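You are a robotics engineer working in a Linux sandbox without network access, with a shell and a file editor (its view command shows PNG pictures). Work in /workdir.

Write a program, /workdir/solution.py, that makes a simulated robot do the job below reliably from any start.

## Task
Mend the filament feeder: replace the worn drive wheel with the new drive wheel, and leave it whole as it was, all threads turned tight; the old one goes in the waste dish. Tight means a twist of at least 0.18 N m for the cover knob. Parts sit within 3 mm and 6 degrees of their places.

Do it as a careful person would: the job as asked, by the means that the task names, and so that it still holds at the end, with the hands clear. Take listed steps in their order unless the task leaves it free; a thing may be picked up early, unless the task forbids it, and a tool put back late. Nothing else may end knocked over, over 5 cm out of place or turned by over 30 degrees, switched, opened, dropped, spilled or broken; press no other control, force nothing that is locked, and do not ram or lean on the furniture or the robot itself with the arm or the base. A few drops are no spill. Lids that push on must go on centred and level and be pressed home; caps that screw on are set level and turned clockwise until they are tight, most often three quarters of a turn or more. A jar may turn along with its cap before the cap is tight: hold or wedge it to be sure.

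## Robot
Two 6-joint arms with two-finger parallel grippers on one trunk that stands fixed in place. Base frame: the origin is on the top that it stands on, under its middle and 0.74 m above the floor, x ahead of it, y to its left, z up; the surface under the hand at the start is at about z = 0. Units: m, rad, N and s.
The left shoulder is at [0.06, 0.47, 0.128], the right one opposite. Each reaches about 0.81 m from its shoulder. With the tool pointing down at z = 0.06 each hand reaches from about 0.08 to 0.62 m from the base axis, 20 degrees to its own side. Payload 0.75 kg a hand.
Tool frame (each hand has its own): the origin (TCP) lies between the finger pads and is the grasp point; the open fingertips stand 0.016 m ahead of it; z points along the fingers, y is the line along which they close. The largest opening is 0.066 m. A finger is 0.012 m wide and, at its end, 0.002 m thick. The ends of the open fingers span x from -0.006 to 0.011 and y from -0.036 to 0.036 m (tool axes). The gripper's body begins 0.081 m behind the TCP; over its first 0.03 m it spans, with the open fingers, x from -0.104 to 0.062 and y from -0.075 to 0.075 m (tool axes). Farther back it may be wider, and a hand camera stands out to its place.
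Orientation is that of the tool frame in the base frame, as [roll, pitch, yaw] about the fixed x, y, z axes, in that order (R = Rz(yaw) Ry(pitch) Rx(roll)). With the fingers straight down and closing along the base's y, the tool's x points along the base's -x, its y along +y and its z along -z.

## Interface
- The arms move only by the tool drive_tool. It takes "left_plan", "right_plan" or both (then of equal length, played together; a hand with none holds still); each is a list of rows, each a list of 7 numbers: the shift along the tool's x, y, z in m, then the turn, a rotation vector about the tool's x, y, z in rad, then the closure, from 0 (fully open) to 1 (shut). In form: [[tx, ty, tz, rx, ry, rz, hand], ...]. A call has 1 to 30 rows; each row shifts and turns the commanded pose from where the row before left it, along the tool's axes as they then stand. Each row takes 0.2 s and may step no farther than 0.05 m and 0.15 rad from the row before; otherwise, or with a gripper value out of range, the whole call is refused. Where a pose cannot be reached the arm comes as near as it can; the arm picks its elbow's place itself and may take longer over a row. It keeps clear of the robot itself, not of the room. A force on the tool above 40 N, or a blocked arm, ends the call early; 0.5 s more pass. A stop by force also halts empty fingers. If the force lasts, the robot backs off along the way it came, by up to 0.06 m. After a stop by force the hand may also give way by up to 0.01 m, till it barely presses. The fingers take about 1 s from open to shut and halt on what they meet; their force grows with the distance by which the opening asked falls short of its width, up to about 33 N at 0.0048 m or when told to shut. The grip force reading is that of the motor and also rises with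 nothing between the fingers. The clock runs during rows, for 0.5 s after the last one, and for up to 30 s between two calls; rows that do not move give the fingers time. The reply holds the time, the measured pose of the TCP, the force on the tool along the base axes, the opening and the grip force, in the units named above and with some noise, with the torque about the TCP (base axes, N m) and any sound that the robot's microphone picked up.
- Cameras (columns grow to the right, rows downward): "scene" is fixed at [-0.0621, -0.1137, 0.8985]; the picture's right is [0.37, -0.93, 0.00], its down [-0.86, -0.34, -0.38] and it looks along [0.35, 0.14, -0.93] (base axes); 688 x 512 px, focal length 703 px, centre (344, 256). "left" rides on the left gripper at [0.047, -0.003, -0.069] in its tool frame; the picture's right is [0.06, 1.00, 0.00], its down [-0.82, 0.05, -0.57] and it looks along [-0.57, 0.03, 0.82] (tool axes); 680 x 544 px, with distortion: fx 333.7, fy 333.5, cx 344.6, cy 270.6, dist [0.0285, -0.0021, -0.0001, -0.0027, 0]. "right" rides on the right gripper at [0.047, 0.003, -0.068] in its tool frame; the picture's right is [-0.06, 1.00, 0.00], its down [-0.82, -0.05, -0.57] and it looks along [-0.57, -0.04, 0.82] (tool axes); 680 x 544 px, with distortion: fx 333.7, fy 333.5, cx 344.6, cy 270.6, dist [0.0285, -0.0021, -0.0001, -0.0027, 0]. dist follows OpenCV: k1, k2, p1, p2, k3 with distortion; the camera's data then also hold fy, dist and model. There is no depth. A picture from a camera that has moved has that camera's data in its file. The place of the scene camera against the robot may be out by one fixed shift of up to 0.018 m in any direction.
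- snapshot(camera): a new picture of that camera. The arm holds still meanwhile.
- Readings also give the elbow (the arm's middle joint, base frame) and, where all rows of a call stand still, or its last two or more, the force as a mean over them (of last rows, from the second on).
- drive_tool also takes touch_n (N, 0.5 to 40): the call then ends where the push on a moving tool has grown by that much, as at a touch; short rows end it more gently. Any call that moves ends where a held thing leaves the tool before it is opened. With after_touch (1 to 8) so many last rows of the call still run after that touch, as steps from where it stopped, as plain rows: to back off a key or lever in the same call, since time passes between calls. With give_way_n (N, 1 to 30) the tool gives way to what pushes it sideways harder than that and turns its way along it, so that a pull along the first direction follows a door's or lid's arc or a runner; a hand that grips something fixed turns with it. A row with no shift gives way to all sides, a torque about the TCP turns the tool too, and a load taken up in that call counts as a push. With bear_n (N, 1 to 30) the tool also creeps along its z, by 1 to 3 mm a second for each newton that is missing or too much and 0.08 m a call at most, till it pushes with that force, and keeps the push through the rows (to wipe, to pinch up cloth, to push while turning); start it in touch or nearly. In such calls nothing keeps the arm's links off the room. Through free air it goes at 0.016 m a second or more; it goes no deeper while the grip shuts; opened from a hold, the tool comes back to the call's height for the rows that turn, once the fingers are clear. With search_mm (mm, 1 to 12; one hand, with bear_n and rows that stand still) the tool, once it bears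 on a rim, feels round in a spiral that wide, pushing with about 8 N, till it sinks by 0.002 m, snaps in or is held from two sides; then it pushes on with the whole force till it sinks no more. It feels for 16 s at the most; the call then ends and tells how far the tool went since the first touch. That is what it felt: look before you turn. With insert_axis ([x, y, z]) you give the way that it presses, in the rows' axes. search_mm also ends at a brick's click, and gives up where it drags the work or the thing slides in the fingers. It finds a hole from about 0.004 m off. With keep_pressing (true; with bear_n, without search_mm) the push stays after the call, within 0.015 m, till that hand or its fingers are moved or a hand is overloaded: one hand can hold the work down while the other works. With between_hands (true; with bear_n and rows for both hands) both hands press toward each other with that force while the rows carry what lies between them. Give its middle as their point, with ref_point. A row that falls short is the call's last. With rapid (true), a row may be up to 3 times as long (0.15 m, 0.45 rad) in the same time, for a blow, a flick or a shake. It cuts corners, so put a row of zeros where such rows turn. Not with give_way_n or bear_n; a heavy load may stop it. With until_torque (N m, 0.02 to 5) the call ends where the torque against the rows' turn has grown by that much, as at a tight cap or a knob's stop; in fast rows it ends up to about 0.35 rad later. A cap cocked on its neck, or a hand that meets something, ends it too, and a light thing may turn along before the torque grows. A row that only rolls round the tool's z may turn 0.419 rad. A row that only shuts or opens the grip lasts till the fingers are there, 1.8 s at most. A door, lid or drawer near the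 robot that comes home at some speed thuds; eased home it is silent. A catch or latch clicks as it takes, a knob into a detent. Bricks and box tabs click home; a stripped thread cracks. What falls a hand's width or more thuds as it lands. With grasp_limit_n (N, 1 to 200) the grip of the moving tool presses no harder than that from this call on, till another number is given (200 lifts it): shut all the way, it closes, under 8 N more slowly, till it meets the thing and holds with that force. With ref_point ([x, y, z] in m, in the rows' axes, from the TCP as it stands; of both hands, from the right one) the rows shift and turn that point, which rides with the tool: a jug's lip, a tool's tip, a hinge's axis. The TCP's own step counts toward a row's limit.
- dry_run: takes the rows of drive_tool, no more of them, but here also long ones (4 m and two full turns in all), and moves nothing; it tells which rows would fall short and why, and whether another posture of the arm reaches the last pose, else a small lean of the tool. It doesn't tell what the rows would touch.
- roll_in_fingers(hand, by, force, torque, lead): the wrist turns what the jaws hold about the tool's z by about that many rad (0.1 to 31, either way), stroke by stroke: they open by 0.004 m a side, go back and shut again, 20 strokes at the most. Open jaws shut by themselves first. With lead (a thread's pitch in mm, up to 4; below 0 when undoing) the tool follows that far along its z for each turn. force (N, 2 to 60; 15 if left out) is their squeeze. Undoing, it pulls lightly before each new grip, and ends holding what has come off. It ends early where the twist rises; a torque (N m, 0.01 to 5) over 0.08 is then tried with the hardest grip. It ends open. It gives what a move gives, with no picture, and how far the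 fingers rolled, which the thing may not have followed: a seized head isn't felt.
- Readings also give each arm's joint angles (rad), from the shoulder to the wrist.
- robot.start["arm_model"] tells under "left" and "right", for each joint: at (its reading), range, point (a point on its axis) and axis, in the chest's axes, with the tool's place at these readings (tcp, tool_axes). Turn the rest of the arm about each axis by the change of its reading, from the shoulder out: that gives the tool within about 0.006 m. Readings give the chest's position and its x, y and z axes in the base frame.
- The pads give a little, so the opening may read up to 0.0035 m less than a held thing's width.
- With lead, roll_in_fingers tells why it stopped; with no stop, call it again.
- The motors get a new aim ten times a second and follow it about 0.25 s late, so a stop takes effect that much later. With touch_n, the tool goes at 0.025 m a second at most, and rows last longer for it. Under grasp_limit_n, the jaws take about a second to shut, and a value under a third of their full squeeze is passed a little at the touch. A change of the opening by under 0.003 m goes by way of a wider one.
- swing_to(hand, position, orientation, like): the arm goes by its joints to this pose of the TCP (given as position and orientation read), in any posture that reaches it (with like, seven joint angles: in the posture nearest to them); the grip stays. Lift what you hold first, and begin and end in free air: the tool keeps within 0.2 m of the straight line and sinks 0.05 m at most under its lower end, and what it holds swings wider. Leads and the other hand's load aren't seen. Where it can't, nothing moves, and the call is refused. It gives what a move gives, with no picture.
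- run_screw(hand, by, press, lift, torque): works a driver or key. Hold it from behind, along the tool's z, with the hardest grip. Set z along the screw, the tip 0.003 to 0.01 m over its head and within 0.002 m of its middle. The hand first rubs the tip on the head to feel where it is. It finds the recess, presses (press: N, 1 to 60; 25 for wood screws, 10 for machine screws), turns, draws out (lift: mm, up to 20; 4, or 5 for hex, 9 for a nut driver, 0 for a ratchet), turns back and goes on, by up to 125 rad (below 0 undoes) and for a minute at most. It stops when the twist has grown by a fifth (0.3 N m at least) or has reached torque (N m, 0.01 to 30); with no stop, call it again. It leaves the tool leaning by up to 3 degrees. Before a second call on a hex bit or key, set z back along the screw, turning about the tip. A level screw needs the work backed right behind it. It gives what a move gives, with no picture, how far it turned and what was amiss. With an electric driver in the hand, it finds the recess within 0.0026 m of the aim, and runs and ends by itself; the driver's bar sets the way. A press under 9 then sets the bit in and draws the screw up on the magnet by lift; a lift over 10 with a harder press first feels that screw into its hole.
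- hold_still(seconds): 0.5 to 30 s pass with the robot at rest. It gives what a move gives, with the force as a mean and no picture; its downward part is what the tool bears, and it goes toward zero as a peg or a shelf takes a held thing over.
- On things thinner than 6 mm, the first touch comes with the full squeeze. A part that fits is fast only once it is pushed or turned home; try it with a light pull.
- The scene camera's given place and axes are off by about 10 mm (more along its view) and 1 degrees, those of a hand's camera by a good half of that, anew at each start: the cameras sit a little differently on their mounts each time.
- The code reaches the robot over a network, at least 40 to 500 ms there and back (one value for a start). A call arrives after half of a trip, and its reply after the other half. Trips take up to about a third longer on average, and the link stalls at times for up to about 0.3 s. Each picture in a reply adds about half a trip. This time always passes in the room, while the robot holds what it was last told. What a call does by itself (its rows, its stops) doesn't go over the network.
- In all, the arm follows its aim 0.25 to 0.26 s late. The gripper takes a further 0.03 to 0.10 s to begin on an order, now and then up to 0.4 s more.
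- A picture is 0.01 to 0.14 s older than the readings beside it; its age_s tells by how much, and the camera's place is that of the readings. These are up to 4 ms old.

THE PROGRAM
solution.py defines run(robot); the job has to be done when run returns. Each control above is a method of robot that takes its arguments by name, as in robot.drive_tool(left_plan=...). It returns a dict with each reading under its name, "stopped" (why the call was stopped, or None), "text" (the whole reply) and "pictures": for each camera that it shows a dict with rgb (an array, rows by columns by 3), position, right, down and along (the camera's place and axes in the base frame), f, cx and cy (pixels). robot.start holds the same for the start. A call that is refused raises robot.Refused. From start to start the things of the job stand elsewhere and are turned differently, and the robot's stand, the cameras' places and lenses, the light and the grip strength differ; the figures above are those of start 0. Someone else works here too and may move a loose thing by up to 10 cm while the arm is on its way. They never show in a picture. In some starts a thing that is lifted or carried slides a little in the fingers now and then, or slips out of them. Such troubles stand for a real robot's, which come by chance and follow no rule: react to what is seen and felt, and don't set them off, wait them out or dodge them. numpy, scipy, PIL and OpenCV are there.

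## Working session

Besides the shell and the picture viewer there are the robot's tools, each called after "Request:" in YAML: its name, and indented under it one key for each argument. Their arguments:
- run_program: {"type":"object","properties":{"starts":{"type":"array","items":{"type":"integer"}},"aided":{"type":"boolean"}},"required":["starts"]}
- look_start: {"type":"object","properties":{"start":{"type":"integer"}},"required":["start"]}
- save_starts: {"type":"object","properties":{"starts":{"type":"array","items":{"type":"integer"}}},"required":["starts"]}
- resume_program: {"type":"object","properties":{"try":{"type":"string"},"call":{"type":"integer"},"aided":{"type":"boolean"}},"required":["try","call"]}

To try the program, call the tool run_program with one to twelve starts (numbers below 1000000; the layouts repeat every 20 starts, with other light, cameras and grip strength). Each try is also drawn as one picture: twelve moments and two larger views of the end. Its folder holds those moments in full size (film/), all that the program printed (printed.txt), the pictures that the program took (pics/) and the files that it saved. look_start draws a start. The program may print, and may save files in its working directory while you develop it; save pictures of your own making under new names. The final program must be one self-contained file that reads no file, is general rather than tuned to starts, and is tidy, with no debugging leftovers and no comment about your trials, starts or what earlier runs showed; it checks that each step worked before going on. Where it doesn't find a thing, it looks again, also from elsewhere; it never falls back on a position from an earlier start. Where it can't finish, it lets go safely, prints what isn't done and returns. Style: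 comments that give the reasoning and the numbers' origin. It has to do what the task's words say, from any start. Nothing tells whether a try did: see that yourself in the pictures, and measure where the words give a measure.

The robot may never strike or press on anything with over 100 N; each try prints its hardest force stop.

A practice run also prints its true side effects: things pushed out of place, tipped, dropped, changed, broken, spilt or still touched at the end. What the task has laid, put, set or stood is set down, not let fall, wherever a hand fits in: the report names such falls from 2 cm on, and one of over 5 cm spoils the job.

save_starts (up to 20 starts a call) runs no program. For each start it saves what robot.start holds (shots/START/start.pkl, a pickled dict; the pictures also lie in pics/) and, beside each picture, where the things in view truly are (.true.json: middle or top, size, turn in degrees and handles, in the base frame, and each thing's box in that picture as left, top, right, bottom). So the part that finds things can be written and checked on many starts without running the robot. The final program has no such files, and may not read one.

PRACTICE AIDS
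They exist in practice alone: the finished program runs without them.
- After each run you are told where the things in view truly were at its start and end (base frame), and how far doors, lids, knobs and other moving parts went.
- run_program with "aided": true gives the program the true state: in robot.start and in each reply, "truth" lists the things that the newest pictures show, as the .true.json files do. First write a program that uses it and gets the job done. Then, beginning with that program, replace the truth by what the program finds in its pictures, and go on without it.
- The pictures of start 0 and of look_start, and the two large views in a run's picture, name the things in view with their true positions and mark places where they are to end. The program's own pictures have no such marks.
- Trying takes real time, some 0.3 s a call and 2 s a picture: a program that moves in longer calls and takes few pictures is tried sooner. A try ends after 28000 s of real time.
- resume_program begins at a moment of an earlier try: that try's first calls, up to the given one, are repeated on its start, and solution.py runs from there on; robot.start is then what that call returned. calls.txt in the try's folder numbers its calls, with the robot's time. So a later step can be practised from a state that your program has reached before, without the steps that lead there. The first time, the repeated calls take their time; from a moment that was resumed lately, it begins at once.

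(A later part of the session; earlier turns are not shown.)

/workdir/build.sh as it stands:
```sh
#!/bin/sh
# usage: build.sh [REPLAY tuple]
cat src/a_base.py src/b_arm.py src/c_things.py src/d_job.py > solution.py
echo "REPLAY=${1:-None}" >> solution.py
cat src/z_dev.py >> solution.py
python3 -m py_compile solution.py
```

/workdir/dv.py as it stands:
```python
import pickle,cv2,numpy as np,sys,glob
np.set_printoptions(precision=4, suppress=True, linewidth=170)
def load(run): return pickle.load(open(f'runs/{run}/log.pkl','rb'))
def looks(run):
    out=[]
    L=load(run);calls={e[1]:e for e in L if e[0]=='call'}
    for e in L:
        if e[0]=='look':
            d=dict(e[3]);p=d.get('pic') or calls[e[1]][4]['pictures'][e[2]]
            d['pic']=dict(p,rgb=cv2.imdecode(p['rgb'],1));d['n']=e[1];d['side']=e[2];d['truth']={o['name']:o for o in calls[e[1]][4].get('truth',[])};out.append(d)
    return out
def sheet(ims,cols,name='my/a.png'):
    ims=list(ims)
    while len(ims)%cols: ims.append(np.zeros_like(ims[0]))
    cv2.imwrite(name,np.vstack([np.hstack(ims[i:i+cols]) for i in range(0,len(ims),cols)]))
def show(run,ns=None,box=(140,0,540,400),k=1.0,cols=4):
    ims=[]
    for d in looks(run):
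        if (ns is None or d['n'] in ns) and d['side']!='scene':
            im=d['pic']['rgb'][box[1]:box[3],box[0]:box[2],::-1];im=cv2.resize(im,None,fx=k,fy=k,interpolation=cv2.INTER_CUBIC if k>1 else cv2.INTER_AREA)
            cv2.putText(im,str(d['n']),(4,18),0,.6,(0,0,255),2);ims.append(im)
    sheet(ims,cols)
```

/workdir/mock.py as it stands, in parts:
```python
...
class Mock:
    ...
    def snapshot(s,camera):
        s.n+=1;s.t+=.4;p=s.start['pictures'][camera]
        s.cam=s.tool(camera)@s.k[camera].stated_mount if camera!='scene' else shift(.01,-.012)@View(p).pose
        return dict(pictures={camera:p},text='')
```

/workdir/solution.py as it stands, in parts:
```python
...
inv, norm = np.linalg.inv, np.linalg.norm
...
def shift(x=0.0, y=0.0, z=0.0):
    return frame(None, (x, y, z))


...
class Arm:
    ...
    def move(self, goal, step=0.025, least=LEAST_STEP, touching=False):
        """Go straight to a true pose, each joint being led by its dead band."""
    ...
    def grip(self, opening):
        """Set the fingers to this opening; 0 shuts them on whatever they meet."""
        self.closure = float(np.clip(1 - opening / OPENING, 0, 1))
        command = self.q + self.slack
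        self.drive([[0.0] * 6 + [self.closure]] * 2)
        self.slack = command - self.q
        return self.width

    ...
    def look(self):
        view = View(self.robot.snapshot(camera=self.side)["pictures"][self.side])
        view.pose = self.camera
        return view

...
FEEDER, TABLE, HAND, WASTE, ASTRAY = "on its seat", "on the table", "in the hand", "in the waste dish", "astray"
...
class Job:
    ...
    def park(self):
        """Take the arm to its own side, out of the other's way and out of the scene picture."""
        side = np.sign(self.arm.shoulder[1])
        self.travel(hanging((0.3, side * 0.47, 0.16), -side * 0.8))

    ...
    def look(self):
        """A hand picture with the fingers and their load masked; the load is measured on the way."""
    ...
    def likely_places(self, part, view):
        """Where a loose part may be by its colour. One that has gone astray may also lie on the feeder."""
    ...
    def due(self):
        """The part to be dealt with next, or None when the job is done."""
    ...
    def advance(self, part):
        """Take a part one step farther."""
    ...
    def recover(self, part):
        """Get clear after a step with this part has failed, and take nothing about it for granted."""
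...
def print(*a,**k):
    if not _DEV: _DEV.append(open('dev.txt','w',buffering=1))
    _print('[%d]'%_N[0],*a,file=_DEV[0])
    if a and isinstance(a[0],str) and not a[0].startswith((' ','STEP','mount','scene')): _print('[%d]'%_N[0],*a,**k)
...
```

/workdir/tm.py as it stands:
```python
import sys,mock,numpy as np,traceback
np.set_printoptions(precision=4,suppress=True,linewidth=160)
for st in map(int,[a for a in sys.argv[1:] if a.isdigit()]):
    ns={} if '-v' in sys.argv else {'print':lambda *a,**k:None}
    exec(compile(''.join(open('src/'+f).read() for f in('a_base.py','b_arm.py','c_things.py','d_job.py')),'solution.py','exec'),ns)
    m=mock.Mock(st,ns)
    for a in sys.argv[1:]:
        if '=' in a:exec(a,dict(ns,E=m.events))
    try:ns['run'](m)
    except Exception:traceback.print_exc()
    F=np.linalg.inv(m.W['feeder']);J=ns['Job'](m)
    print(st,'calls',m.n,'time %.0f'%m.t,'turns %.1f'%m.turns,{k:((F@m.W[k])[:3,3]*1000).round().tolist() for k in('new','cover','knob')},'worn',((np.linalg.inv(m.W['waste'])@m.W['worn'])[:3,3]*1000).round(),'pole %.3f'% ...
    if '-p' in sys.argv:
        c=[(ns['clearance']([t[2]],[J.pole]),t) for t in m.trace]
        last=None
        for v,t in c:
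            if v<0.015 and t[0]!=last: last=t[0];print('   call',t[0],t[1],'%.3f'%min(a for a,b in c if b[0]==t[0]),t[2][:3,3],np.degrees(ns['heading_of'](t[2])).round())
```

```bash
cd /workdir && cat mock.py; python3 tm.py 0 -v 2>&1 | grep -B12 -A6 "nothing under" | head -80
```

```text
"""Toy stand-in for the robot: dead bands, limits, stub perception, grasp/contact/thread book-keeping."""
import pickle,json,glob,numpy as np
class Mock:
    class Refused(Exception): pass
    def __init__(s,start,ns):
        s.ns=ns;globals().update({k:v for k,v in ns.items() if not k.startswith('__') and k!='print'})
        s.start=pickle.load(open(f'/workdir/shots/{start}/start.pkl','rb'))
        T={o['name']:o for o in json.load(open(glob.glob(f'/workdir/shots/{start}/pics/*scene*.true.json')[0]))['things']}
        P=lambda n:standing((*T[n]['centre'][:2],T[n]['foot_top_z'][0]),np.radians(T[n]['yaw']))
        F=P('filament feeder')
        s.W=dict(feeder=F,worn=F@shift(z=.0603),new=P('new drive wheel'),cover=F@shift(z=.078),knob=F@shift(0,-.0204,.086),waste=P('waste dish'),spares=P('spares dish'))
        s.G=dict(worn=(.02,.0175,.0603),new=(.02,.0175,.0603),cover=(.0175,.0516,.078),knob=(.0215,.0254,.086))
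        s.k={side:Arm(s,side) for side in('left','right')}
        s.q={k:a.q.copy() for k,a in s.k.items()};s.c={k:a.q.copy() for k,a in s.k.items()}
        s.T={k:a.reading.copy() for k,a in s.k.items()};s.w={k:.066 for k in s.k};s.t=0;s.n=0;s.trace=[]
        s.rng=np.random.default_rng(start);s.hold={};s.turns=6.;s.cam=None;s.events={};s.warn=[]
        v0=View.__init__
        def vi(v,p):v0(v,p);v.cam=s.cam
        View.__init__=vi
        View.share_of=lambda v,hue,P:s.share_of(v,hue,P)
        ns['match']=s.match;ns['patches']=s.patches;Arm.find_mount=lambda a:(a.stated_mount,1.)
    def share_of(s,v,hue,P):
        if hue==RED: return 1.
        p=apply(v.cam@inv(v.pose),P.mean(0));n=min(s.G,key=lambda n:norm(apply(s.W[n],(0,0,.006))-p))
        return float(n in('new','knob'))
    def tool(s,k):return s.k[k].forward(s.q[k])[0]
    def match(s,view,Ts,shape,span,spread,least=0):
        return best_of(s.match1(view,T,shape,span) for T in Ts[:12])
    def match1(s,view,T,shape,span):
        C=view.cam;T0=T;T=inv(view.pose)@T;G=C@T;kind={'waste':len(shape)==1,'feeder':len(shape)>10,'cover':len(shape)==5,'knob':len(shape)==4,'worn':len(shape)==2,'new':len(shape)==2}
        for n in kind:
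            if kind[n] and norm(s.W[n][:2,3]-G[:2,3])<span*1.4+.006 and abs(s.W[n][2,3]-G[2,3])<.015 and s.W[n][2,:3]@G[2,:3]>.9:
                W=s.W[n].copy()
                if n=='waste' and (inv(W)@G)[0,0]<0:W=W@standing((0,0,0),np.pi)
                if n in('worn','new'):W=W@standing((0,0,0),yaw_of(inv(W)@G))
                return view.pose@inv(C)@W@twist(s.rng.normal(size=6)*[1e-4,1e-4,2e-4,2e-3,2e-3,2e-3]),.9
        return T0,.3
    def patches(s,view,hue,z,hidden=False):
        camera=view.pose;cam=view.cam
        L={RED:[('waste',.121,.101)],GREEN:[('spares',.121,.101)],TEAL:[('cover',.082,.053)],YELLOW:[('knob',.028,.026),('new',.02,.018)],ANY:[('worn',.02,.018),('new',.02,.018)]}[hue]
        out=[]
        for n,a,b in L:
            p=apply(inv(cam),s.W[n][:3,3])
            if p[2]>0 and np.all(np.abs(view.pixel(p)-view.centre)<view.centre) and view.clear[view.index(view.pixel(p))] or n in('cover','knob') and cam[2,3]>.5:
                q=apply(camera,p);out.append((standing((*q[:2]+s.rng.normal(size=2)*.001,0),yaw_of(s.W[n])+np.pi*s.rng.integers(2)),a,b))
        return out
    def reply(s,stopped=None):
        o=dict(stopped=stopped,text='',time_s=s.t)
        for k,a in s.k.items():
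            T=s.tool(k);o[k+'_position']=T[:3,3].round(4).tolist();o[k+'_orientation']=Rotation.from_matrix(T[:3,:3]).as_euler('xyz').round(3).tolist()
            o[k+'_joint angles']=np.insert(s.q[k],2,0).tolist();o[k+'_gripper_width']=s.w[k];o[k+'_torque']=[0,0,0];o[k+'_force']=[0,0,0];o[k+'_grasp_force']=0
        return o
    def floor(s,n,p):
        l=apply(inv(s.W['feeder']),p)-([0,-.0204,0] if n=='knob' else 0)
        if norm(l[:2])<.002:return s.G[n][2]+(max(0,6-s.turns)*.001 if n=='knob' else 0)
        if norm(l[:2])<.012:return .077 if n in('new','worn') else .0995
        for d,z in(('waste',.004),('spares',.006)):
            if np.all(np.abs(apply(inv(s.W[d]),p)[:2])<[.06,.05]):return z
        return 0
    def drive_tool(s,left_plan=None,right_plan=None,**kw):
        s.n+=1;n=0;stop=None
        for k,rows in(('left',left_plan),('right',right_plan)):
            if rows is None: continue
            a=s.k[k];assert 1<=len(rows)<=30;n=len(rows)
            lim=np.array(s.start['arm_model'][k]['range'])[JOINTS]
            for r in rows:
                r=np.array(r,float);assert np.linalg.norm(r[:3])<=.05 and 0<=r[6]<=1
                assert np.linalg.norm(r[3:6])<=(.419 if not r[:5].any() else .15),r
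                s.T[k]=s.T[k]@twist(r[:6]);s.c[k]=a.inverse(s.T[k],s.c[k])
                if np.any(s.c[k]<lim[:,0]) or np.any(s.c[k]>lim[:,1]): s.warn.append(('joint limit',s.n,k,s.c[k].round(2)))
                band=DEAD_BAND*(1+.04*s.rng.normal(size=6))
                s.q[k]=np.clip(s.q[k],s.c[k]-band,s.c[k]+band);T=s.tool(k);want=.066*(1-r[6])
                if k in s.hold and want>s.w[k]:
                    m,H=s.hold.pop(k);f=s.floor(m,s.W[m][:3,3])
                    if s.W[m][2,3]>f+.002:s.warn.append(('fell',s.n,m,s.W[m][2,3]-f))
                    s.W[m]=standing((*s.W[m][:2,3],f),yaw_of(s.W[m]))
                if k not in s.hold:
                    s.w[k]=want
                    for m,(h,w,_) in s.G.items():
                        if want<w and norm(apply(s.W[m],(0,0,h-.016))-apply(T,(0,0,.016)))<(.009 if m=='cover' else .005):s.hold[k]=(m,inv(T)@s.W[m]);s.w[k]=w
                else:
                    m,H=s.hold[k];p=(T@H)[:3,3];f=s.floor(m,p)
                    if m=='knob' and .085<f<.093 and (s.turns>0 or (p[2]<f+.001 and r[5]>.1 and not r[:5].any())):
                        s.turns=max(0,s.turns+r[5]/2/np.pi)
                        if s.turns>6:
                            s.turns=6
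                            if 'until_torque' in kw and r[5]>0:stop='torque'
                        if s.turns>0 and p[2]>f+.003:s.warn.append(('feeder lifted by the knob',s.n))
                        s.W[m]=standing(apply(s.W['feeder'],(0,-.0204,s.floor(m,p))),yaw_of(T@H))
                        if r[5]:s.hold[k]=(m,inv(T)@s.W[m])
                    else:
                        if p[2]<f and s.W[m][2,3]>f-.003:s.q[k]=a.inverse(shift(z=f-p[2])@T,s.q[k])
                        s.W[m]=s.tool(k)@H
                    e=s.events.get(('slip',m))
                    if e and p[2]>.1 and f==0:
                        del s.events['slip',m];s.hold.pop(k);s.w[k]=0;s.W[m]=e(s.W[m]);stop='it left the tool'
                s.trace.append((s.n,k,s.tool(k),s.w[k]))
                if stop:s.T[k]=s.tool(k);s.c[k]=s.q[k].copy();break
            for key in list(s.events):
                if key[0]=='move' and key[1] not in [h[0] for h in s.hold.values()] and s.W[key[1]][2,3]<.01 and .1<s.tool(k)[2,3] and norm(s.tool(k)[:2,3]-s.W[key[1]][:2,3])<.03:
                    D=s.events.pop(key)
                    for m in([key[1]]+[m for m in s.G if s.W[m][2,3]>.05 and key[1]=='feeder']):s.W[m]=shift(*D)@s.W[m]
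        s.t+=.2*n+.8
        return s.reply(stop)
    def snapshot(s,camera):
        s.n+=1;s.t+=.4;p=s.start['pictures'][camera]
        s.cam=s.tool(camera)@s.k[camera].stated_mount if camera!='scene' else shift(.01,-.012)@View(p).pose
        return dict(pictures={camera:p},text='')
  in hand cover 0.90 [-0.1538 -0.0717 -0.1088  0.0879 -0.0703  0.1108]
  feeder False 0.90 [ 0.0764  0.2717 -0.3869  0.2645 -0.2542  0.1054]
  offset [-0.039   0.0184 39.5643] [ 0.0981 -0.1086] -0.0
  in hand cover 0.90 [ 0.2533  0.035   0.279  -0.1736 -0.0212  0.0945]
  feeder False 0.90 [ 0.5284  0.3004 -0.2716 -0.0035 -0.3384 -0.4391]
  offset [-0.0451 -0.199  31.6566] [0.117  0.1244] 0.3
  in hand cover 0.90 [-0.0378 -0.0411 -0.1143  0.0668 -0.1596 -0.1185]
  feeder False 0.90 [ 0.2913 -0.0056  0.0859  0.1187 -0.0457  0.2893]
  offset [ 0.0967  0.3376 27.7578] [-0.0036 -0.403 ] 0.1
  in hand cover 0.90 [-0.0055 -0.1342  0.2531  0.1123  0.1502 -0.0933]
  feeder False 0.90 [-0.0045  0.3278  0.1525  0.1228 -0.0721 -0.0034]
  offset [ 0.1213  0.3322 -9.1474] [-0.1535 -0.46  ] 0.3
Trouble: there was nothing under the cover.
  in hand cover 0.90 [ 0.0397  0.1769 -0.4068 -0.213   0.1242  0.2788]
  feeder True 0.90 [ 0.4226  0.1114  0.1699  0.1035 -0.1941  0.1243]
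  in hand cover 0.90 [-0.24   -0.1267 -0.1864 -0.0215 -0.203  -0.2345]
  feeder True 0.90 [-0.1516 -0.1182  0.1085  0.1215  0.0766 -0.2014]
  in hand cover 0.90 [ 0.2913  0.1217 -0.0347 -0.1708 -0.0688 -0.1364]
  feeder False 0.90 [ 0.0322  0.2056 -0.3417 -0.0504 -0.1956 -0.0194]
--
  in hand knob 0.90 [ 0.0856 -0.107  -0.1695  0.0578 -0.0331  0.0965]
  feeder False 0.90 [ 0.3389  0.0275 -0.0565 -0.0714 -0.0879  0.0293]
  offset [-0.2141  0.1901 24.6878] [-0.0578  0.2404] -83.9
  in hand knob 0.90 [-0.2202  0.1777 -0.0333 -0.1575  0.0816 -0.041 ]
  feeder False 0.90 [-0.0378 -0.2158  0.4871  0.1063 -0.2039  0.0574]
  offset [ 0.7041 -0.0912 18.736 ] [-0.5793 -0.3472] -83.8
  in hand knob 0.90 [ 0.1033 -0.2672 -0.1006  0.1666  0.0858  0.4036]
  feeder False 0.90 [ 0.1879  0.1794 -1.161  -0.163  -0.2028  0.0141]
  offset [ 0.3234  0.0181 -5.4993] [-0.6205 -0.7524] -84.2
  in hand knob 0.90 [-0.0425  0.0001 -0.0023  0.0626 -0.1347 -0.1781]
  feeder False 0.90 [ 0.4515 -0.0457  0.0945 -0.0924 -0.0352 -0.0431]
  offset [  0.0408   0.2378 -10.5867] [-0.8619 -1.1846] -84.0
Trouble: there was nothing under the knob.
  in hand knob 0.90 [-0.0382  0.1049  0.04    0.1837 -0.0399 -0.3456]
  feeder True 0.90 [ 0.022  -0.5055  0.905  -0.0259 -0.0669  0.1728]
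  in hand knob 0.90 [-0.0641 -0.0097  0.474  -0.121  -0.0762  0.0388]
  feeder True 0.90 [ 0.2355  0.293  -0.5078 -0.0593 -0.0899 -0.1449]
  offset [-0.1682 -0.1587 42.6556] [-0.0129 -0.1779] -83.6
  in hand knob 0.90 [ 0.0427 -0.154  -0.4518 -0.2698  0.1949  0.0876]
```

```bash
cd /workdir && ls runs && cat > off1.py <<'EOF'
import sys,glob,pickle,numpy as np,cv2
from dv import load,looks
ns={}
exec(compile(open('solution.py').read(),'solution.py','exec'),ns);ns['print']=lambda *a,**k:None
globals().update({k:v for k,v in ns.items() if k[0]!='_' and k not in('print','run')})
class R: Refused=Exception
for r in sorted(glob.glob('runs/027*')+glob.glob('runs/020*')+glob.glob('runs/028*')):
    try: S=pickle.load(open(r+'/states.pkl','rb'))
    except Exception as e: print(r,e);continue
    ks=sorted(k for k in S if k!='start')
    if not ks: continue
    rb=R();rb.start=ns['_unpack'](S['start']);j=Job(rb);ns['_restore'](j,S[ks[0]])
    tr={t['name']:t for t in rb.start.get('truth',[])}
    if 'new drive wheel' not in tr: print(r,'no truth');continue
    c=np.array(tr['new drive wheel']['centre']);j.new.pose=None
    P=j.likely_places(j.new,j.table)
    print(r,len(P),[round(1000*np.linalg.norm(T[:2,3]-c[:2])) for T in P[:6]])
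EOF
python3 off1.py
```

```text
002_start0
003_start0
003_start1
004_start0
004_start1
005_start19
005_start6
006_start2
006_start4
006_start5
007_start2
008_start1
009_start1
010_start0
011_start0
012_start1
012_start2
013_start0
013_start10
013_start2
013_start5
014_start5
015_start5
016_start0
017_start0
018_start0
019_start0
020_start103
020_start107
020_start108
020_start111
020_start113
020_start118
021_start118
022_start118
023_start118
024_start118
025_start118
026_start118
027_start201
027_start204
027_start205
027_start206
027_start208
027_start209
027_start212
027_start214
027_start215
027_start216
027_start217
027_start219
028_start216
runs/020_start103 4 [1, 1, 492, 352]
runs/020_start107 8 [9, 19, 197, 652, 633, 714]
runs/020_start108 3 [4, 4, 395]
runs/020_start111 2 [4, 5]
runs/020_start113 5 [8, 7, 636, 636, 247]
runs/020_start118 4 [10, 384, 394, 284]
runs/027_start201 2 [9, 160]
runs/027_start204 6 [2, 3, 301, 275, 365, 325]
runs/027_start205 4 [1, 2, 146, 232]
runs/027_start206 7 [11, 16, 223, 105, 341, 654]
runs/027_start208 3 [8, 5, 389]
runs/027_start209 3 [2, 8, 442]
runs/027_start212 5 [7, 10, 73, 639, 607]
runs/027_start214 4 [6, 4, 526, 531]
runs/027_start215 2 [11, 524]
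runs/027_start216 1 [11]
runs/027_start217 4 [6, 6, 346, 534]
runs/027_start219 2 [8, 678]
```

```bash
cd /workdir && cat drop_test.py; ls runs/021_start118; sed -n 1,5p runs/021_start118/calls.txt; tail -12 runs/021_start118/calls.txt | cut -c1-200
```

```text
def TEST(self):
    import os
    arm=self.arm;part=self.held;rng=np.random.default_rng(int.from_bytes(os.urandom(4),'big'))
    off=rng.normal(size=2);off*=rng.uniform(0.0012,0.005)/norm(off);up=rng.uniform(0,0.03)
    arm.move(shift(*off,up)@arm.pose);self.check_feeder();self.misplacement(part)
    arm.grip(part.width+0.005);self.put(part,TABLE);arm.grip(part.width+SPARE)
    self.hover(self.feeder.pose[:3,3]);self.look()
    for k in (1,-1):
        self.travel(hanging((*self.feeder.pose[:2,3],TRAVEL),arm.bearing(self.feeder.pose[:3,3])+k*1.3));self.look()
    self.park();r=self.robot.snapshot(camera='scene')
    print('==',[(t['centre'],t['foot_top_z']) for t in r['truth'] if part.name.split()[0] in t['name'] and (part is not self.cover or 'knob' not in t['name'])])
calls.txt
film
film.png
log.pkl
pics
printed.txt
solution.py
states.pkl
1 3.1 s drive_tool
2 3.2 s snapshot
3 4.5 s drive_tool
4 7.5 s drive_tool
5 7.6 s snapshot
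182 233.4 s snapshot
183 235.8 s drive_tool
184 237.1 s drive_tool
185 238.3 s drive_tool
186 240.3 s drive_tool
187 240.3 s snapshot
188 243.6 s drive_tool
189 243.6 s snapshot
190 249.1 s drive_tool
191 249.1 s snapshot
192 252.8 s drive_tool
193 252.8 s snapshot
```

```bash
cd /workdir && cat > drop_test.py <<'EOF'

def TEST(self):
    import os
    arm=self.arm;part=self.held;seed=int.from_bytes(os.urandom(4),'big');rng=np.random.default_rng(seed)
    off=rng.normal(size=2);off*=rng.uniform(0.0012,0.005)/norm(off);up=rng.uniform(0,0.03)
    print('seed',seed,off,up)
    arm.move(shift(*off,up)@arm.pose);self.look()
    arm.grip(part.width+0.005);arm.width=0
    failed=part
    for _ in range(8):
        try:
            if failed: self.recover(failed)
            failed=self.due()
            print('next',failed.name,failed.place)
            if failed is not part or (part.place==FEEDER and _>0): break
            self.advance(failed);failed=None
        except Trouble as t: print(f'Trouble: {t}.')
    self.park();r=self.robot.snapshot(camera='scene')
EOF
./build.sh "('020_start118',180)" && cat drop_test.py >> solution.py
```

```text
(no output)
```

Request:
resume_program:
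  try: "020_start118"
  call: 180
  aided: true

```text
start 118: the program ran to its end; ended at 287 s after 48 calls; force stops 0; side effects: none; picture: runs/029_start118/film.png
truly, at the start (base frame, m): filament feeder middle [0.308, -0.013, 0.05], turned 108.0 degrees; new drive wheel middle [0.28, 0.18, 0.014], turned 58.0 degrees; feeder cover middle [0.309, -0.012, 0.082], turned 108.0 degrees; cover knob middle [0.328, -0.007, 0.092], turned 108.0 degrees; worn drive wheel middle [0.308, -0.013, 0.068], turned 108.0 degrees; waste top [0.261, -0.168, 0.004], turned 88.0 degrees; waste dish middle [0.261, -0.168, 0.011], turned 88.0 degrees; spares dish middle [0.298, 0.14, 0.007], turned 102.0 degrees
truly, at the end (base frame, m): filament feeder middle [0.31, -0.014, 0.05], turned 112.0 degrees; new drive wheel middle [0.28, 0.18, 0.014], turned 58.0 degrees; feeder cover middle [0.164, -0.011, 0.004], turned 95.0 degrees; cover knob middle [0.155, -0.121, 0.007], turned 93.0 degrees; worn drive wheel middle [0.265, -0.163, 0.012], turned 104.0 degrees; waste top [0.262, -0.166, 0.004], turned 88.0 degrees; waste dish middle [0.262, -0.166, 0.011], turned 88.0 degrees; spares dish middle [0.298, 0.14, 0.007], turned 102.0 degrees
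[180] seed 2002262038 [-0. -0.] 0.003877231063974533
[185] next worn wheel astray
[206] next worn wheel in the hand
[225] next new wheel on the table
```

```bash
cd /workdir && cat runs/029_start118/dev.txt | cut -c1-170 | head -120
```

```text
[180] seed 2002262038 [-0. -0.] 0.003877231063974533
[182]   in hand worn wheel 0.96 [ 0.09 -0.03 -0.1   0.07 -0.05 -0.12]
[185] next worn wheel astray
[185] STEP worn wheel astray
[189]    try 0.49 [279.78  44.28  21.83] 0 1 False
[189]    try 0.56 [269.8   72.07   9.89] 0 0 False
[189]    try 0.18 [481.78 -26.99   9.18] 0 0 False
[189]    try 0.54 [297.26  -3.02   6.28] 0 -1 False
[189]    try 0.64 [304.28 -10.58  72.38] 0 5 False
[189]   sight worn wheel 0.64 [-1.49 -0.21 64.98  0.02 -0.09 -1.  ]
[189]    try 0.49 [279.78  44.28  21.83] 0 1 False
[189]    try 0.56 [269.8   72.07   9.89] 0 0 False
[189]    try 0.18 [481.78 -26.99   9.18] 0 0 False
[189]    try 0.54 [297.26  -3.02   6.28] 0 -1 False
[189]    try 0.64 [304.28 -10.58  72.38] 0 5 False
[189]    try 0.71 [279.62  46.05  23.26] 62 0 False
[189]    try 0.70 [270.06  68.48  13.17] 56 1 False
[189]    try 0.60 [490.75 -34.25  15.72] 46 3 False
[189]    try 0.71 [297.95  -4.25   9.82] 87 -1 False
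[189]    try 0.95 [304.29  -9.24  77.34] 23 7 False
[189]   sight worn wheel 0.95 [-0.95  3.95 70.52 22.39 -4.   -1.11]
[190]   feeder True 0.80 [-1.11  0.1  -0.37 -0.08  0.41 -0.04]
[190]   seated worn wheel 0.50 [0.15 2.15 2.2 ] [-0.14  0.26] -7.9
[194]    try 0.99 [303.23  -9.8   82.91] 23 6 False
[194]   sight worn wheel 0.99 [ 0.19 -1.1   5.58 -3.79 -8.94 -4.17]
[196]    try 0.99 [302.33  -9.87  83.03] 23 0 False
[196]   sight worn wheel 0.99 [-0.87 -0.05  0.13  0.29 -0.14 -0.26]
[198]    try 1.00 [302.47 -10.18  83.17] 23 0 False
[198]   sight worn wheel 1.00 [ 0.12 -0.32  0.13 -0.07  0.31 -0.17]
[199]   grasp miss [264. -30.] [-0.17  0.19  0.38  0.26  0.    0.13]
[200]   width 0.0166
[200]   offset [ 1.91  2.44 16.11] [-10.98  19.69] -0.8
[201]   pulled [ 0.1   0.6   5.1  -2.9   1.53 -3.51] 0.0166 [0.3, -1.1, -6.0]
[202]   in hand worn wheel 0.98 [-0.12 -0.25  0.51  0.54  1.99  0.05]
[202]   feeder False 0.67 [-2.75  0.46  2.57 -0.06 -0.11  1.23]
[202]   feeder wide 0.67 [-2.75  0.46  2.57 -0.06 -0.11  1.23]
[203]   pulled [ 0.4   1.3  11.9   6.13 -6.12  5.13] 0.0166 [2.8, 6.7, -3.1]
[204]   in hand worn wheel 0.99 [ 0.06 -0.01 -0.02  0.14  0.3   0.26]
[204]   feeder False 0.75 [-0.07  0.03  0.09 -0.02 -0.15  0.06]
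[204]   offset [ 1.03 -1.61 24.98] [-10.67  18.08] -2.2
[205]   pulled [-0.5  -1.5  23.6   0.31 -1.91  2.05] 0.0166 [-0.1, 0.8, -6.2]
[206]   in hand worn wheel 1.00 [ 0.05 -0.01 -0.04  0.08  0.05  0.23]
[206]   feeder False 0.77 [ 0.94 -0.25  0.02 -0.05 -0.18 -0.31]
[206]   offset [-0.84  1.07 36.59] [-10.51  17.67] -2.4
[206] next worn wheel in the hand
[206] STEP worn wheel in the hand
[210]   in hand worn wheel 0.95 [ 0.04  0.15  0.13 -0.41  0.61  0.46]
[213]   in hand worn wheel 0.90 [-0.07 -0.16  0.05  0.41 -0.27 -0.43]
[213]   red 0.957263179785796
[221]   set down [ 0.26 -0.16  0.01] 11.5
[225]    try 1.00 [ 261.36 -157.86   13.23] 0 2 False
[225]   sight worn wheel 1.00 [ 0.24 -0.03  1.83 -0.14  0.08  0.76]
[225] next new wheel on the table
```

Request:
resume_program:
  try: "020_start118"
  call: 180
  aided: true

```text
start 118: the program ran to its end; ended at 381 s after 113 calls; force stops 0; side effects: fd worn is still touched; picture: runs/030_start118/film.png
truly, at the start (base frame, m): filament feeder middle [0.308, -0.013, 0.05], turned 108.0 degrees; new drive wheel middle [0.28, 0.18, 0.014], turned 58.0 degrees; feeder cover middle [0.309, -0.012, 0.082], turned 108.0 degrees; cover knob middle [0.328, -0.007, 0.092], turned 108.0 degrees; worn drive wheel middle [0.308, -0.013, 0.068], turned 108.0 degrees; waste top [0.261, -0.168, 0.004], turned 88.0 degrees; waste dish middle [0.261, -0.168, 0.011], turned 88.0 degrees; spares dish middle [0.298, 0.14, 0.007], turned 102.0 degrees
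truly, at the end (base frame, m): filament feeder middle [0.309, -0.022, 0.05], turned 114.0 degrees; new drive wheel middle [0.28, 0.18, 0.014], turned 58.0 degrees; feeder cover middle [0.164, -0.011, 0.004], turned 95.0 degrees; cover knob middle [0.155, -0.121, 0.007], turned 93.0 degrees; worn drive wheel middle [0.301, -0.467, 0.151], turned -37.0 degrees; waste top [0.261, -0.168, 0.004], turned 88.0 degrees; waste dish middle [0.261, -0.168, 0.011], turned 88.0 degrees; spares dish middle [0.298, 0.14, 0.007], turned 102.0 degrees
[180] seed 3836225674 [-0.  0.] 0.013534759835713357
[185] next worn wheel astray
[189] Trouble: a place is beyond the right arm's reach.
[191] next worn wheel astray
[200] Trouble: the worn wheel is not where it was.
[202] next worn wheel astray
[218] next worn wheel in the hand
[239] Trouble: there was nothing under the worn wheel.
[242] next worn wheel in the hand
[248] Trouble: the waste dish is not where it was.
[251] next worn wheel in the hand
[257] Trouble: the waste dish is not where it was.
[260] next worn wheel in the hand
[281] Trouble: there was nothing under the worn wheel.
[284] next worn wheel in the hand
[290] Trouble: the waste dish is not where it was.
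```

Request:
resume_program:
  try: "020_start118"
  call: 180
  aided: true

```text
start 118: the program ran to its end; ended at 359 s after 80 calls; force stops 0; side effects: none; picture: runs/031_start118/film.png
truly, at the start (base frame, m): filament feeder middle [0.308, -0.013, 0.05], turned 108.0 degrees; new drive wheel middle [0.28, 0.18, 0.014], turned 58.0 degrees; feeder cover middle [0.309, -0.012, 0.082], turned 108.0 degrees; cover knob middle [0.328, -0.007, 0.092], turned 108.0 degrees; worn drive wheel middle [0.308, -0.013, 0.068], turned 108.0 degrees; waste top [0.261, -0.168, 0.004], turned 88.0 degrees; waste dish middle [0.261, -0.168, 0.011], turned 88.0 degrees; spares dish middle [0.298, 0.14, 0.007], turned 102.0 degrees
truly, at the end (base frame, m): filament feeder middle [0.311, -0.011, 0.05], turned 116.0 degrees; new drive wheel middle [0.28, 0.18, 0.014], turned 58.0 degrees; feeder cover middle [0.164, -0.011, 0.004], turned 95.0 degrees; cover knob middle [0.155, -0.121, 0.007], turned 93.0 degrees; worn drive wheel middle [0.376, 0.062, 0.009], turned -50.0 degrees; waste top [0.261, -0.168, 0.004], turned 88.0 degrees; waste dish middle [0.261, -0.168, 0.011], turned 88.0 degrees; spares dish middle [0.298, 0.14, 0.007], turned 102.0 degrees
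[180] seed 2445129692 [ 0. -0.] 0.013168335250655574
[185] next worn wheel astray
[198] Trouble: the worn wheel is not where it was.
[200] next worn wheel astray
[214] Trouble: the fingers missed the worn wheel.
[216] next worn wheel astray
[224] Trouble: the worn wheel is not where it was.
[226] next worn wheel on the table
[230] next worn wheel on the table
[233] Trouble: a place is beyond the left arm's reach.
[235] next worn wheel on the table
[238] Trouble: a place is beyond the left arm's reach.
[240] next worn wheel on the table
[247] Trouble: the worn wheel is not where it was.
[249] next worn wheel on the table
[257] Trouble: the worn wheel is not where it was.
```

Request:
resume_program:
  try: "020_start118"
  call: 180
  aided: true

```text
start 118: the program ran to its end; ended at 438 s after 121 calls; force stops 0; side effects: none; picture: runs/032_start118/film.png
truly, at the start (base frame, m): filament feeder middle [0.308, -0.013, 0.05], turned 108.0 degrees; new drive wheel middle [0.28, 0.18, 0.014], turned 58.0 degrees; feeder cover middle [0.309, -0.012, 0.082], turned 108.0 degrees; cover knob middle [0.328, -0.007, 0.092], turned 108.0 degrees; worn drive wheel middle [0.308, -0.013, 0.068], turned 108.0 degrees; waste top [0.261, -0.168, 0.004], turned 88.0 degrees; waste dish middle [0.261, -0.168, 0.011], turned 88.0 degrees; spares dish middle [0.298, 0.14, 0.007], turned 102.0 degrees
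truly, at the end (base frame, m): filament feeder middle [0.31, -0.014, 0.05], turned 112.0 degrees; new drive wheel middle [0.28, 0.18, 0.014], turned 58.0 degrees; feeder cover middle [0.164, -0.011, 0.004], turned 95.0 degrees; cover knob middle [0.155, -0.121, 0.007], turned 93.0 degrees; worn drive wheel middle [0.295, -0.001, 0.069], turned -3.0 degrees; waste top [0.261, -0.168, 0.004], turned 88.0 degrees; waste dish middle [0.261, -0.168, 0.011], turned 88.0 degrees; spares dish middle [0.298, 0.14, 0.007], turned 102.0 degrees
[180] seed 311597029 [0. 0.] 0.02123844596167959
[185] next worn wheel astray
[201] Trouble: the worn wheel is not where it was.
[203] next worn wheel on the table
[212] next worn wheel on the table
[222] next worn wheel on the table
[230] next worn wheel on the table
[238] next worn wheel on the table
[252] Trouble: the worn wheel is not where it was.
[254] next worn wheel on the table
[273] Trouble: the worn wheel is not where it was.
[275] next worn wheel on the table
[296] Trouble: the worn wheel is not where it was.
```

Request:
resume_program:
  try: "020_start118"
  call: 180
  aided: true

```text
start 118: the program ran to its end; ended at 547 s after 193 calls; force stops 0; side effects: none; picture: runs/033_start118/film.png
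truly, at the start (base frame, m): filament feeder middle [0.308, -0.013, 0.05], turned 108.0 degrees; new drive wheel middle [0.28, 0.18, 0.014], turned 58.0 degrees; feeder cover middle [0.309, -0.012, 0.082], turned 108.0 degrees; cover knob middle [0.328, -0.007, 0.092], turned 108.0 degrees; worn drive wheel middle [0.308, -0.013, 0.068], turned 108.0 degrees; waste top [0.261, -0.168, 0.004], turned 88.0 degrees; waste dish middle [0.261, -0.168, 0.011], turned 88.0 degrees; spares dish middle [0.298, 0.14, 0.007], turned 102.0 degrees
truly, at the end (base frame, m): filament feeder middle [0.31, -0.013, 0.05], turned 113.0 degrees; new drive wheel middle [0.28, 0.18, 0.014], turned 58.0 degrees; feeder cover middle [0.164, -0.011, 0.004], turned 95.0 degrees; cover knob middle [0.155, -0.121, 0.007], turned 93.0 degrees; worn drive wheel middle [0.302, 0.001, 0.069], turned -150.0 degrees; waste top [0.261, -0.168, 0.004], turned 88.0 degrees; waste dish middle [0.261, -0.168, 0.011], turned 88.0 degrees; spares dish middle [0.298, 0.14, 0.007], turned 102.0 degrees
[180] seed 2618978697 [0. 0.] 0.01680831290902213
[185] next worn wheel astray
[193] Trouble: the worn wheel is not where it was.
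[195] next worn wheel on the table
[212] Trouble: the worn wheel is not where it was.
[214] next worn wheel on the table
[245] Trouble: a place is beyond the left arm's reach.
[247] next worn wheel on the table
[262] Trouble: the worn wheel is not where it was.
[264] next worn wheel on the table
[296] next worn wheel on the table
[312] Trouble: the worn wheel is not where it was.
[314] next worn wheel on the table
[352] next worn wheel on the table
[368] Trouble: the worn wheel is not where it was.
```

```bash
cd /workdir && cat runs/030_start118/dev.txt | cut -c1-150 | head -120
```

```text
[180] seed 3836225674 [-0.  0.] 0.013534759835713357
[182]   in hand worn wheel 0.99 [ 0.06 -0.02 -0.05  0.03 -0.04 -0.09]
[185] next worn wheel astray
[185] STEP worn wheel astray
[189]    try 0.66 [290.09 -17.32  67.56] 0 0 False
[189]    try 0.42 [301.63 -50.75  66.88] 0 -1 False
[189]    try 0.52 [301.22  -4.32  19.  ] 0 -1 False
[189]    try 0.64 [335.95  13.72  18.58] 0 -2 False
[189]    try 0.40 [309.92 -62.43  20.92] 0 1 False
[189]    try 0.18 [481.72 -24.17   9.49] 0 0 False
[189]    try 0.49 [296.98  -0.83   8.43] 0 1 False
[189]    try 0.51 [298.45 -13.28  66.08] 0 -2 False
[189]   sight worn wheel 0.66 [-14.71 -12.63  60.16   0.13  -0.1  -59.68]
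[189]    try 0.66 [290.09 -17.32  67.56] 0 0 False
[189]    try 0.42 [301.63 -50.75  66.88] 0 -1 False
[189]    try 0.52 [301.22  -4.32  19.  ] 0 -1 False
[189]    try 0.64 [335.95  13.72  18.58] 0 -2 False
[189]    try 0.40 [309.92 -62.43  20.92] 0 1 False
[189]    try 0.18 [481.72 -24.17   9.49] 0 0 False
[189]    try 0.49 [296.98  -0.83   8.43] 0 1 False
[189]    try 0.51 [298.45 -13.28  66.08] 0 -2 False
[189]    try 0.75 [292.77 -15.68  67.71] 86 -3 False
[189]    try 0.61 [301.52 -52.83  68.65] 82 -2 False
[189]    try 0.71 [294.27  -8.44  23.62] 87 0 False
[189]    try 0.63 [336.36  15.77  20.09] 89 -3 False
[189]    try 0.41 [311.76 -55.16  24.09] 50 1 False
[189]    try 0.59 [490.95 -30.72  15.69] 46 3 False
[189]    try 0.73 [299.77  -0.26   7.31] 86 -3 False
[189]    try 0.54 [312.37  -6.1   70.16] 54 -1 False
[189]   sight worn wheel 0.75 [ -6.31 -15.64  67.21 -96.85   4.22  83.44]
[189] Trouble: a place is beyond the right arm's reach.
[191] next worn wheel astray
[191] STEP worn wheel astray
[194]    try 0.53 [276.22   9.61  68.44] 0 1 False
[194]    try 0.54 [285.19  35.57  19.54] 0 -1 False
[194]    try 0.43 [266.55  75.6   10.12] 0 1 False
[194]    try 0.21 [481.2  -41.31   9.51] 0 0 False
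[194]    try 0.27 [646.97 267.5    8.5 ] 0 -1 False
[194]    try 0.57 [290.73 -18.25  72.81] 0 -2 False
[194]    try 0.55 [307.03  -7.49  65.07] 0 -3 False
[194]   sight worn wheel 0.57 [-7.79  2.1  -1.8  49.15 70.36  6.6 ]
[194]    try 0.53 [276.22   9.61  68.44] 0 1 False
[194]    try 0.54 [285.19  35.57  19.54] 0 -1 False
[194]    try 0.43 [266.55  75.6   10.12] 0 1 False
[194]    try 0.21 [481.2  -41.31   9.51] 0 0 False
[194]    try 0.27 [646.97 267.5    8.5 ] 0 -1 False
[194]    try 0.57 [290.73 -18.25  72.81] 0 -2 False
[194]    try 0.55 [307.03  -7.49  65.07] 0 -3 False
[194]    try 0.79 [278.96  -0.35  65.69] 84 -5 False
[194]    try 0.76 [282.77  33.8   23.23] 62 0 False
[194]    try 0.65 [272.43  73.08  10.56] 35 -2 False
[194]    try 0.57 [490.57 -46.88  15.58] 45 3 False
[194]    try 0.61 [648.88 257.53  11.77] 29 -1 False
[194]    try 0.69 [292.78 -16.87  73.56] 83 -4 False
[194]    try 0.52 [317.56   2.61  66.98] 25 -4 False
[194]   sight worn wheel 0.79 [ -26.35   17.16   -2.34    4.84   12.47 -116.54]
[200]    try 0.66 [292.72   7.73  68.49] 82 3 False
[200]   sight worn wheel 0.66 [13.7   8.32  2.58  0.95 -1.5  -1.88]
[200] Trouble: the worn wheel is not where it was.
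[202] next worn wheel astray
[202] STEP worn wheel astray
[208]    try 0.55 [286.71 -14.88  68.31] 0 1 False
[208]    try 0.42 [278.43  -3.57  67.58] 0 0 False
[208]    try 0.34 [274.15 -39.01  69.91] 0 3 False
[208]    try 0.54 [282.04  28.56  64.69] 0 -3 False
[208]    try 0.55 [304.08 -42.73  65.15] 0 -2 False
[208]    try 0.52 [317.18  -0.24  66.89] 0 -1 False
[208]    try 0.43 [283.07   9.93  20.89] 0 0 False
[208]    try 0.84 [299.62  -6.    21.31] 0 1 False
[208]    try 0.42 [278.14  -4.64  71.18] 0 -1 False
[208]    try 0.52 [318.16   0.34  66.01] 0 -2 False
[208]   sight worn wheel 0.84 [ 27.46  -2.82 -50.96 -21.01 -85.45 -58.51]
[208]    try 0.55 [286.71 -14.88  68.31] 0 1 False
[208]    try 0.42 [278.43  -3.57  67.58] 0 0 False
[208]    try 0.34 [274.15 -39.01  69.91] 0 3 False
[208]    try 0.54 [282.04  28.56  64.69] 0 -3 False
[208]    try 0.55 [304.08 -42.73  65.15] 0 -2 False
[208]    try 0.52 [317.18  -0.24  66.89] 0 -1 False
[208]    try 0.43 [283.07   9.93  20.89] 0 0 False
[208]    try 0.84 [299.62  -6.    21.31] 0 1 False
[208]    try 0.42 [278.14  -4.64  71.18] 0 -1 False
[208]    try 0.52 [318.16   0.34  66.01] 0 -2 False
[208]    try 0.62 [286.07 -16.39  68.83] 86 -2 False
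[208]    try 0.58 [281.05  -2.91  66.5 ] 86 -4 False
[208]    try 0.79 [275.22 -40.12  73.25] 89 3 False
[208]    try 0.70 [284.27  20.68  73.41] 24 3 False
[208]    try 0.77 [307.29 -43.03  71.23] 88 1 False
[208]    try 0.58 [315.57   1.26  66.33] 89 -4 False
[208]    try 0.73 [287.07   8.67  20.62] 80 -3 False
[208]    try 0.88 [300.31  -4.85  22.6 ] 17 -1 False
[208]    try 0.75 [279.5   -4.51  73.89] 80 -2 False
[208]    try 0.61 [301.47  -4.8   71.32] 22 1 False
[208]   sight worn wheel 0.88 [ 1.84  3.04  1.62 14.77 -8.76 -1.45]
[212]    try 0.84 [291.68 -10.78  35.52] 13 13 False
[212]   sight worn wheel 0.84 [-8.72 -6.47 12.79 -4.15  0.96 -1.15]
[214]    try 0.76 [292.32  -8.83  36.43] 12 1 False
[214]   sight worn wheel 0.76 [ 0.55  1.84  0.88 -0.83  0.68 -0.  ]
[216]    try 0.78 [291.48 -10.22  40.86] 11 4 False
[216]   sight worn wheel 0.78 [-0.82 -1.68  4.39 -2.33 -0.1   0.06]
[217]   grasp miss [60. 15.] [-2.5  10.12 21.51  3.41 -1.11  1.42]
[218]   width 0.0164
[218] next worn wheel in the hand
[218] STEP worn wheel in the hand
[222]   in hand worn wheel 0.56 [-11.48   0.52  -6.42   1.26 -19.79   0.66]
[225]   in hand worn wheel 0.50 [-12.48   0.53  -5.5    0.51 -21.22   0.26]
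[225]   red 1.0
[239] Trouble: there was nothing under the worn wheel.
[242]   in hand worn wheel 0.37 [ -6.7    4.29  -0.52  -0.81 -17.4   -0.37]
[242]   feeder True 0.77 [-1.7  -9.4  -0.32 -1.   -0.06  1.06]
[242]   feeder wide 0.82 [-2.15 -8.35 -0.23 -0.07  0.34  1.21]
[242] next worn wheel in the hand
[242] STEP worn wheel in the hand
[245]   in hand worn wheel 0.67 [-15.4    8.17  -0.54   0.52 -18.97   0.42]
[248]   in hand worn wheel 0.43 [-7.85 -8.31  2.22  1.29 -9.3   1.03]
[248]   red 0.5327852004110997
[248] Trouble: the waste dish is not where it was.
[251]   in hand worn wheel 0.53 [ 2.06 -7.65 -5.07 -0.39 -1.74  0.05]
[251]   feeder True 0.84 [-0.29  0.01  0.16  0.02  0.01 -0.  ]
[251] next worn wheel in the hand
[251] STEP worn wheel in the hand
```

```bash
cd /workdir && python3 -c "
from dv import *
show('030_start118',[187,188,189,194,195,196,197,198,199,200,205,206,207,208,209,210,211,212,213,214,216,218,225],box=(40,0,640,480),k=.6,cols=4)
print([d['n'] for d in looks('030_start118')])"
```

```text
[182, 189, 194, 200, 208, 212, 214, 216, 222, 225, 242, 245, 248, 251, 254, 257, 260, 263, 266, 284, 287, 290]
```

```bash
cd /workdir && python3 -c "
from dv import *
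show('030_start118',[189,194,200,208,212,216,222,225,248],box=(100,0,600,440),k=.9,cols=3)
for d in looks('030_start118'): print(d['n'],d['truth'].get('worn drive wheel',{}).get('centre'),d['truth'].get('worn drive wheel',{}).get('foot_top_z'))" | head -10
```

```text
182 [0.307, -0.01, 0.107] [0.099, 0.114]
189 [0.303, 0.004, 0.069] [0.058, 0.08]
194 [0.303, 0.004, 0.069] [0.058, 0.08]
200 [0.303, 0.004, 0.069] [0.058, 0.08]
208 [0.303, 0.004, 0.069] [0.058, 0.08]
212 [0.29, -0.001, 0.069] [0.056, 0.082]
214 [0.289, -0.002, 0.069] [0.056, 0.081]
216 [0.289, -0.002, 0.069] [0.056, 0.081]
222 [0.261, -0.169, 0.148] [0.134, 0.162]
225 [0.277, -0.162, 0.08] [0.067, 0.093]
```

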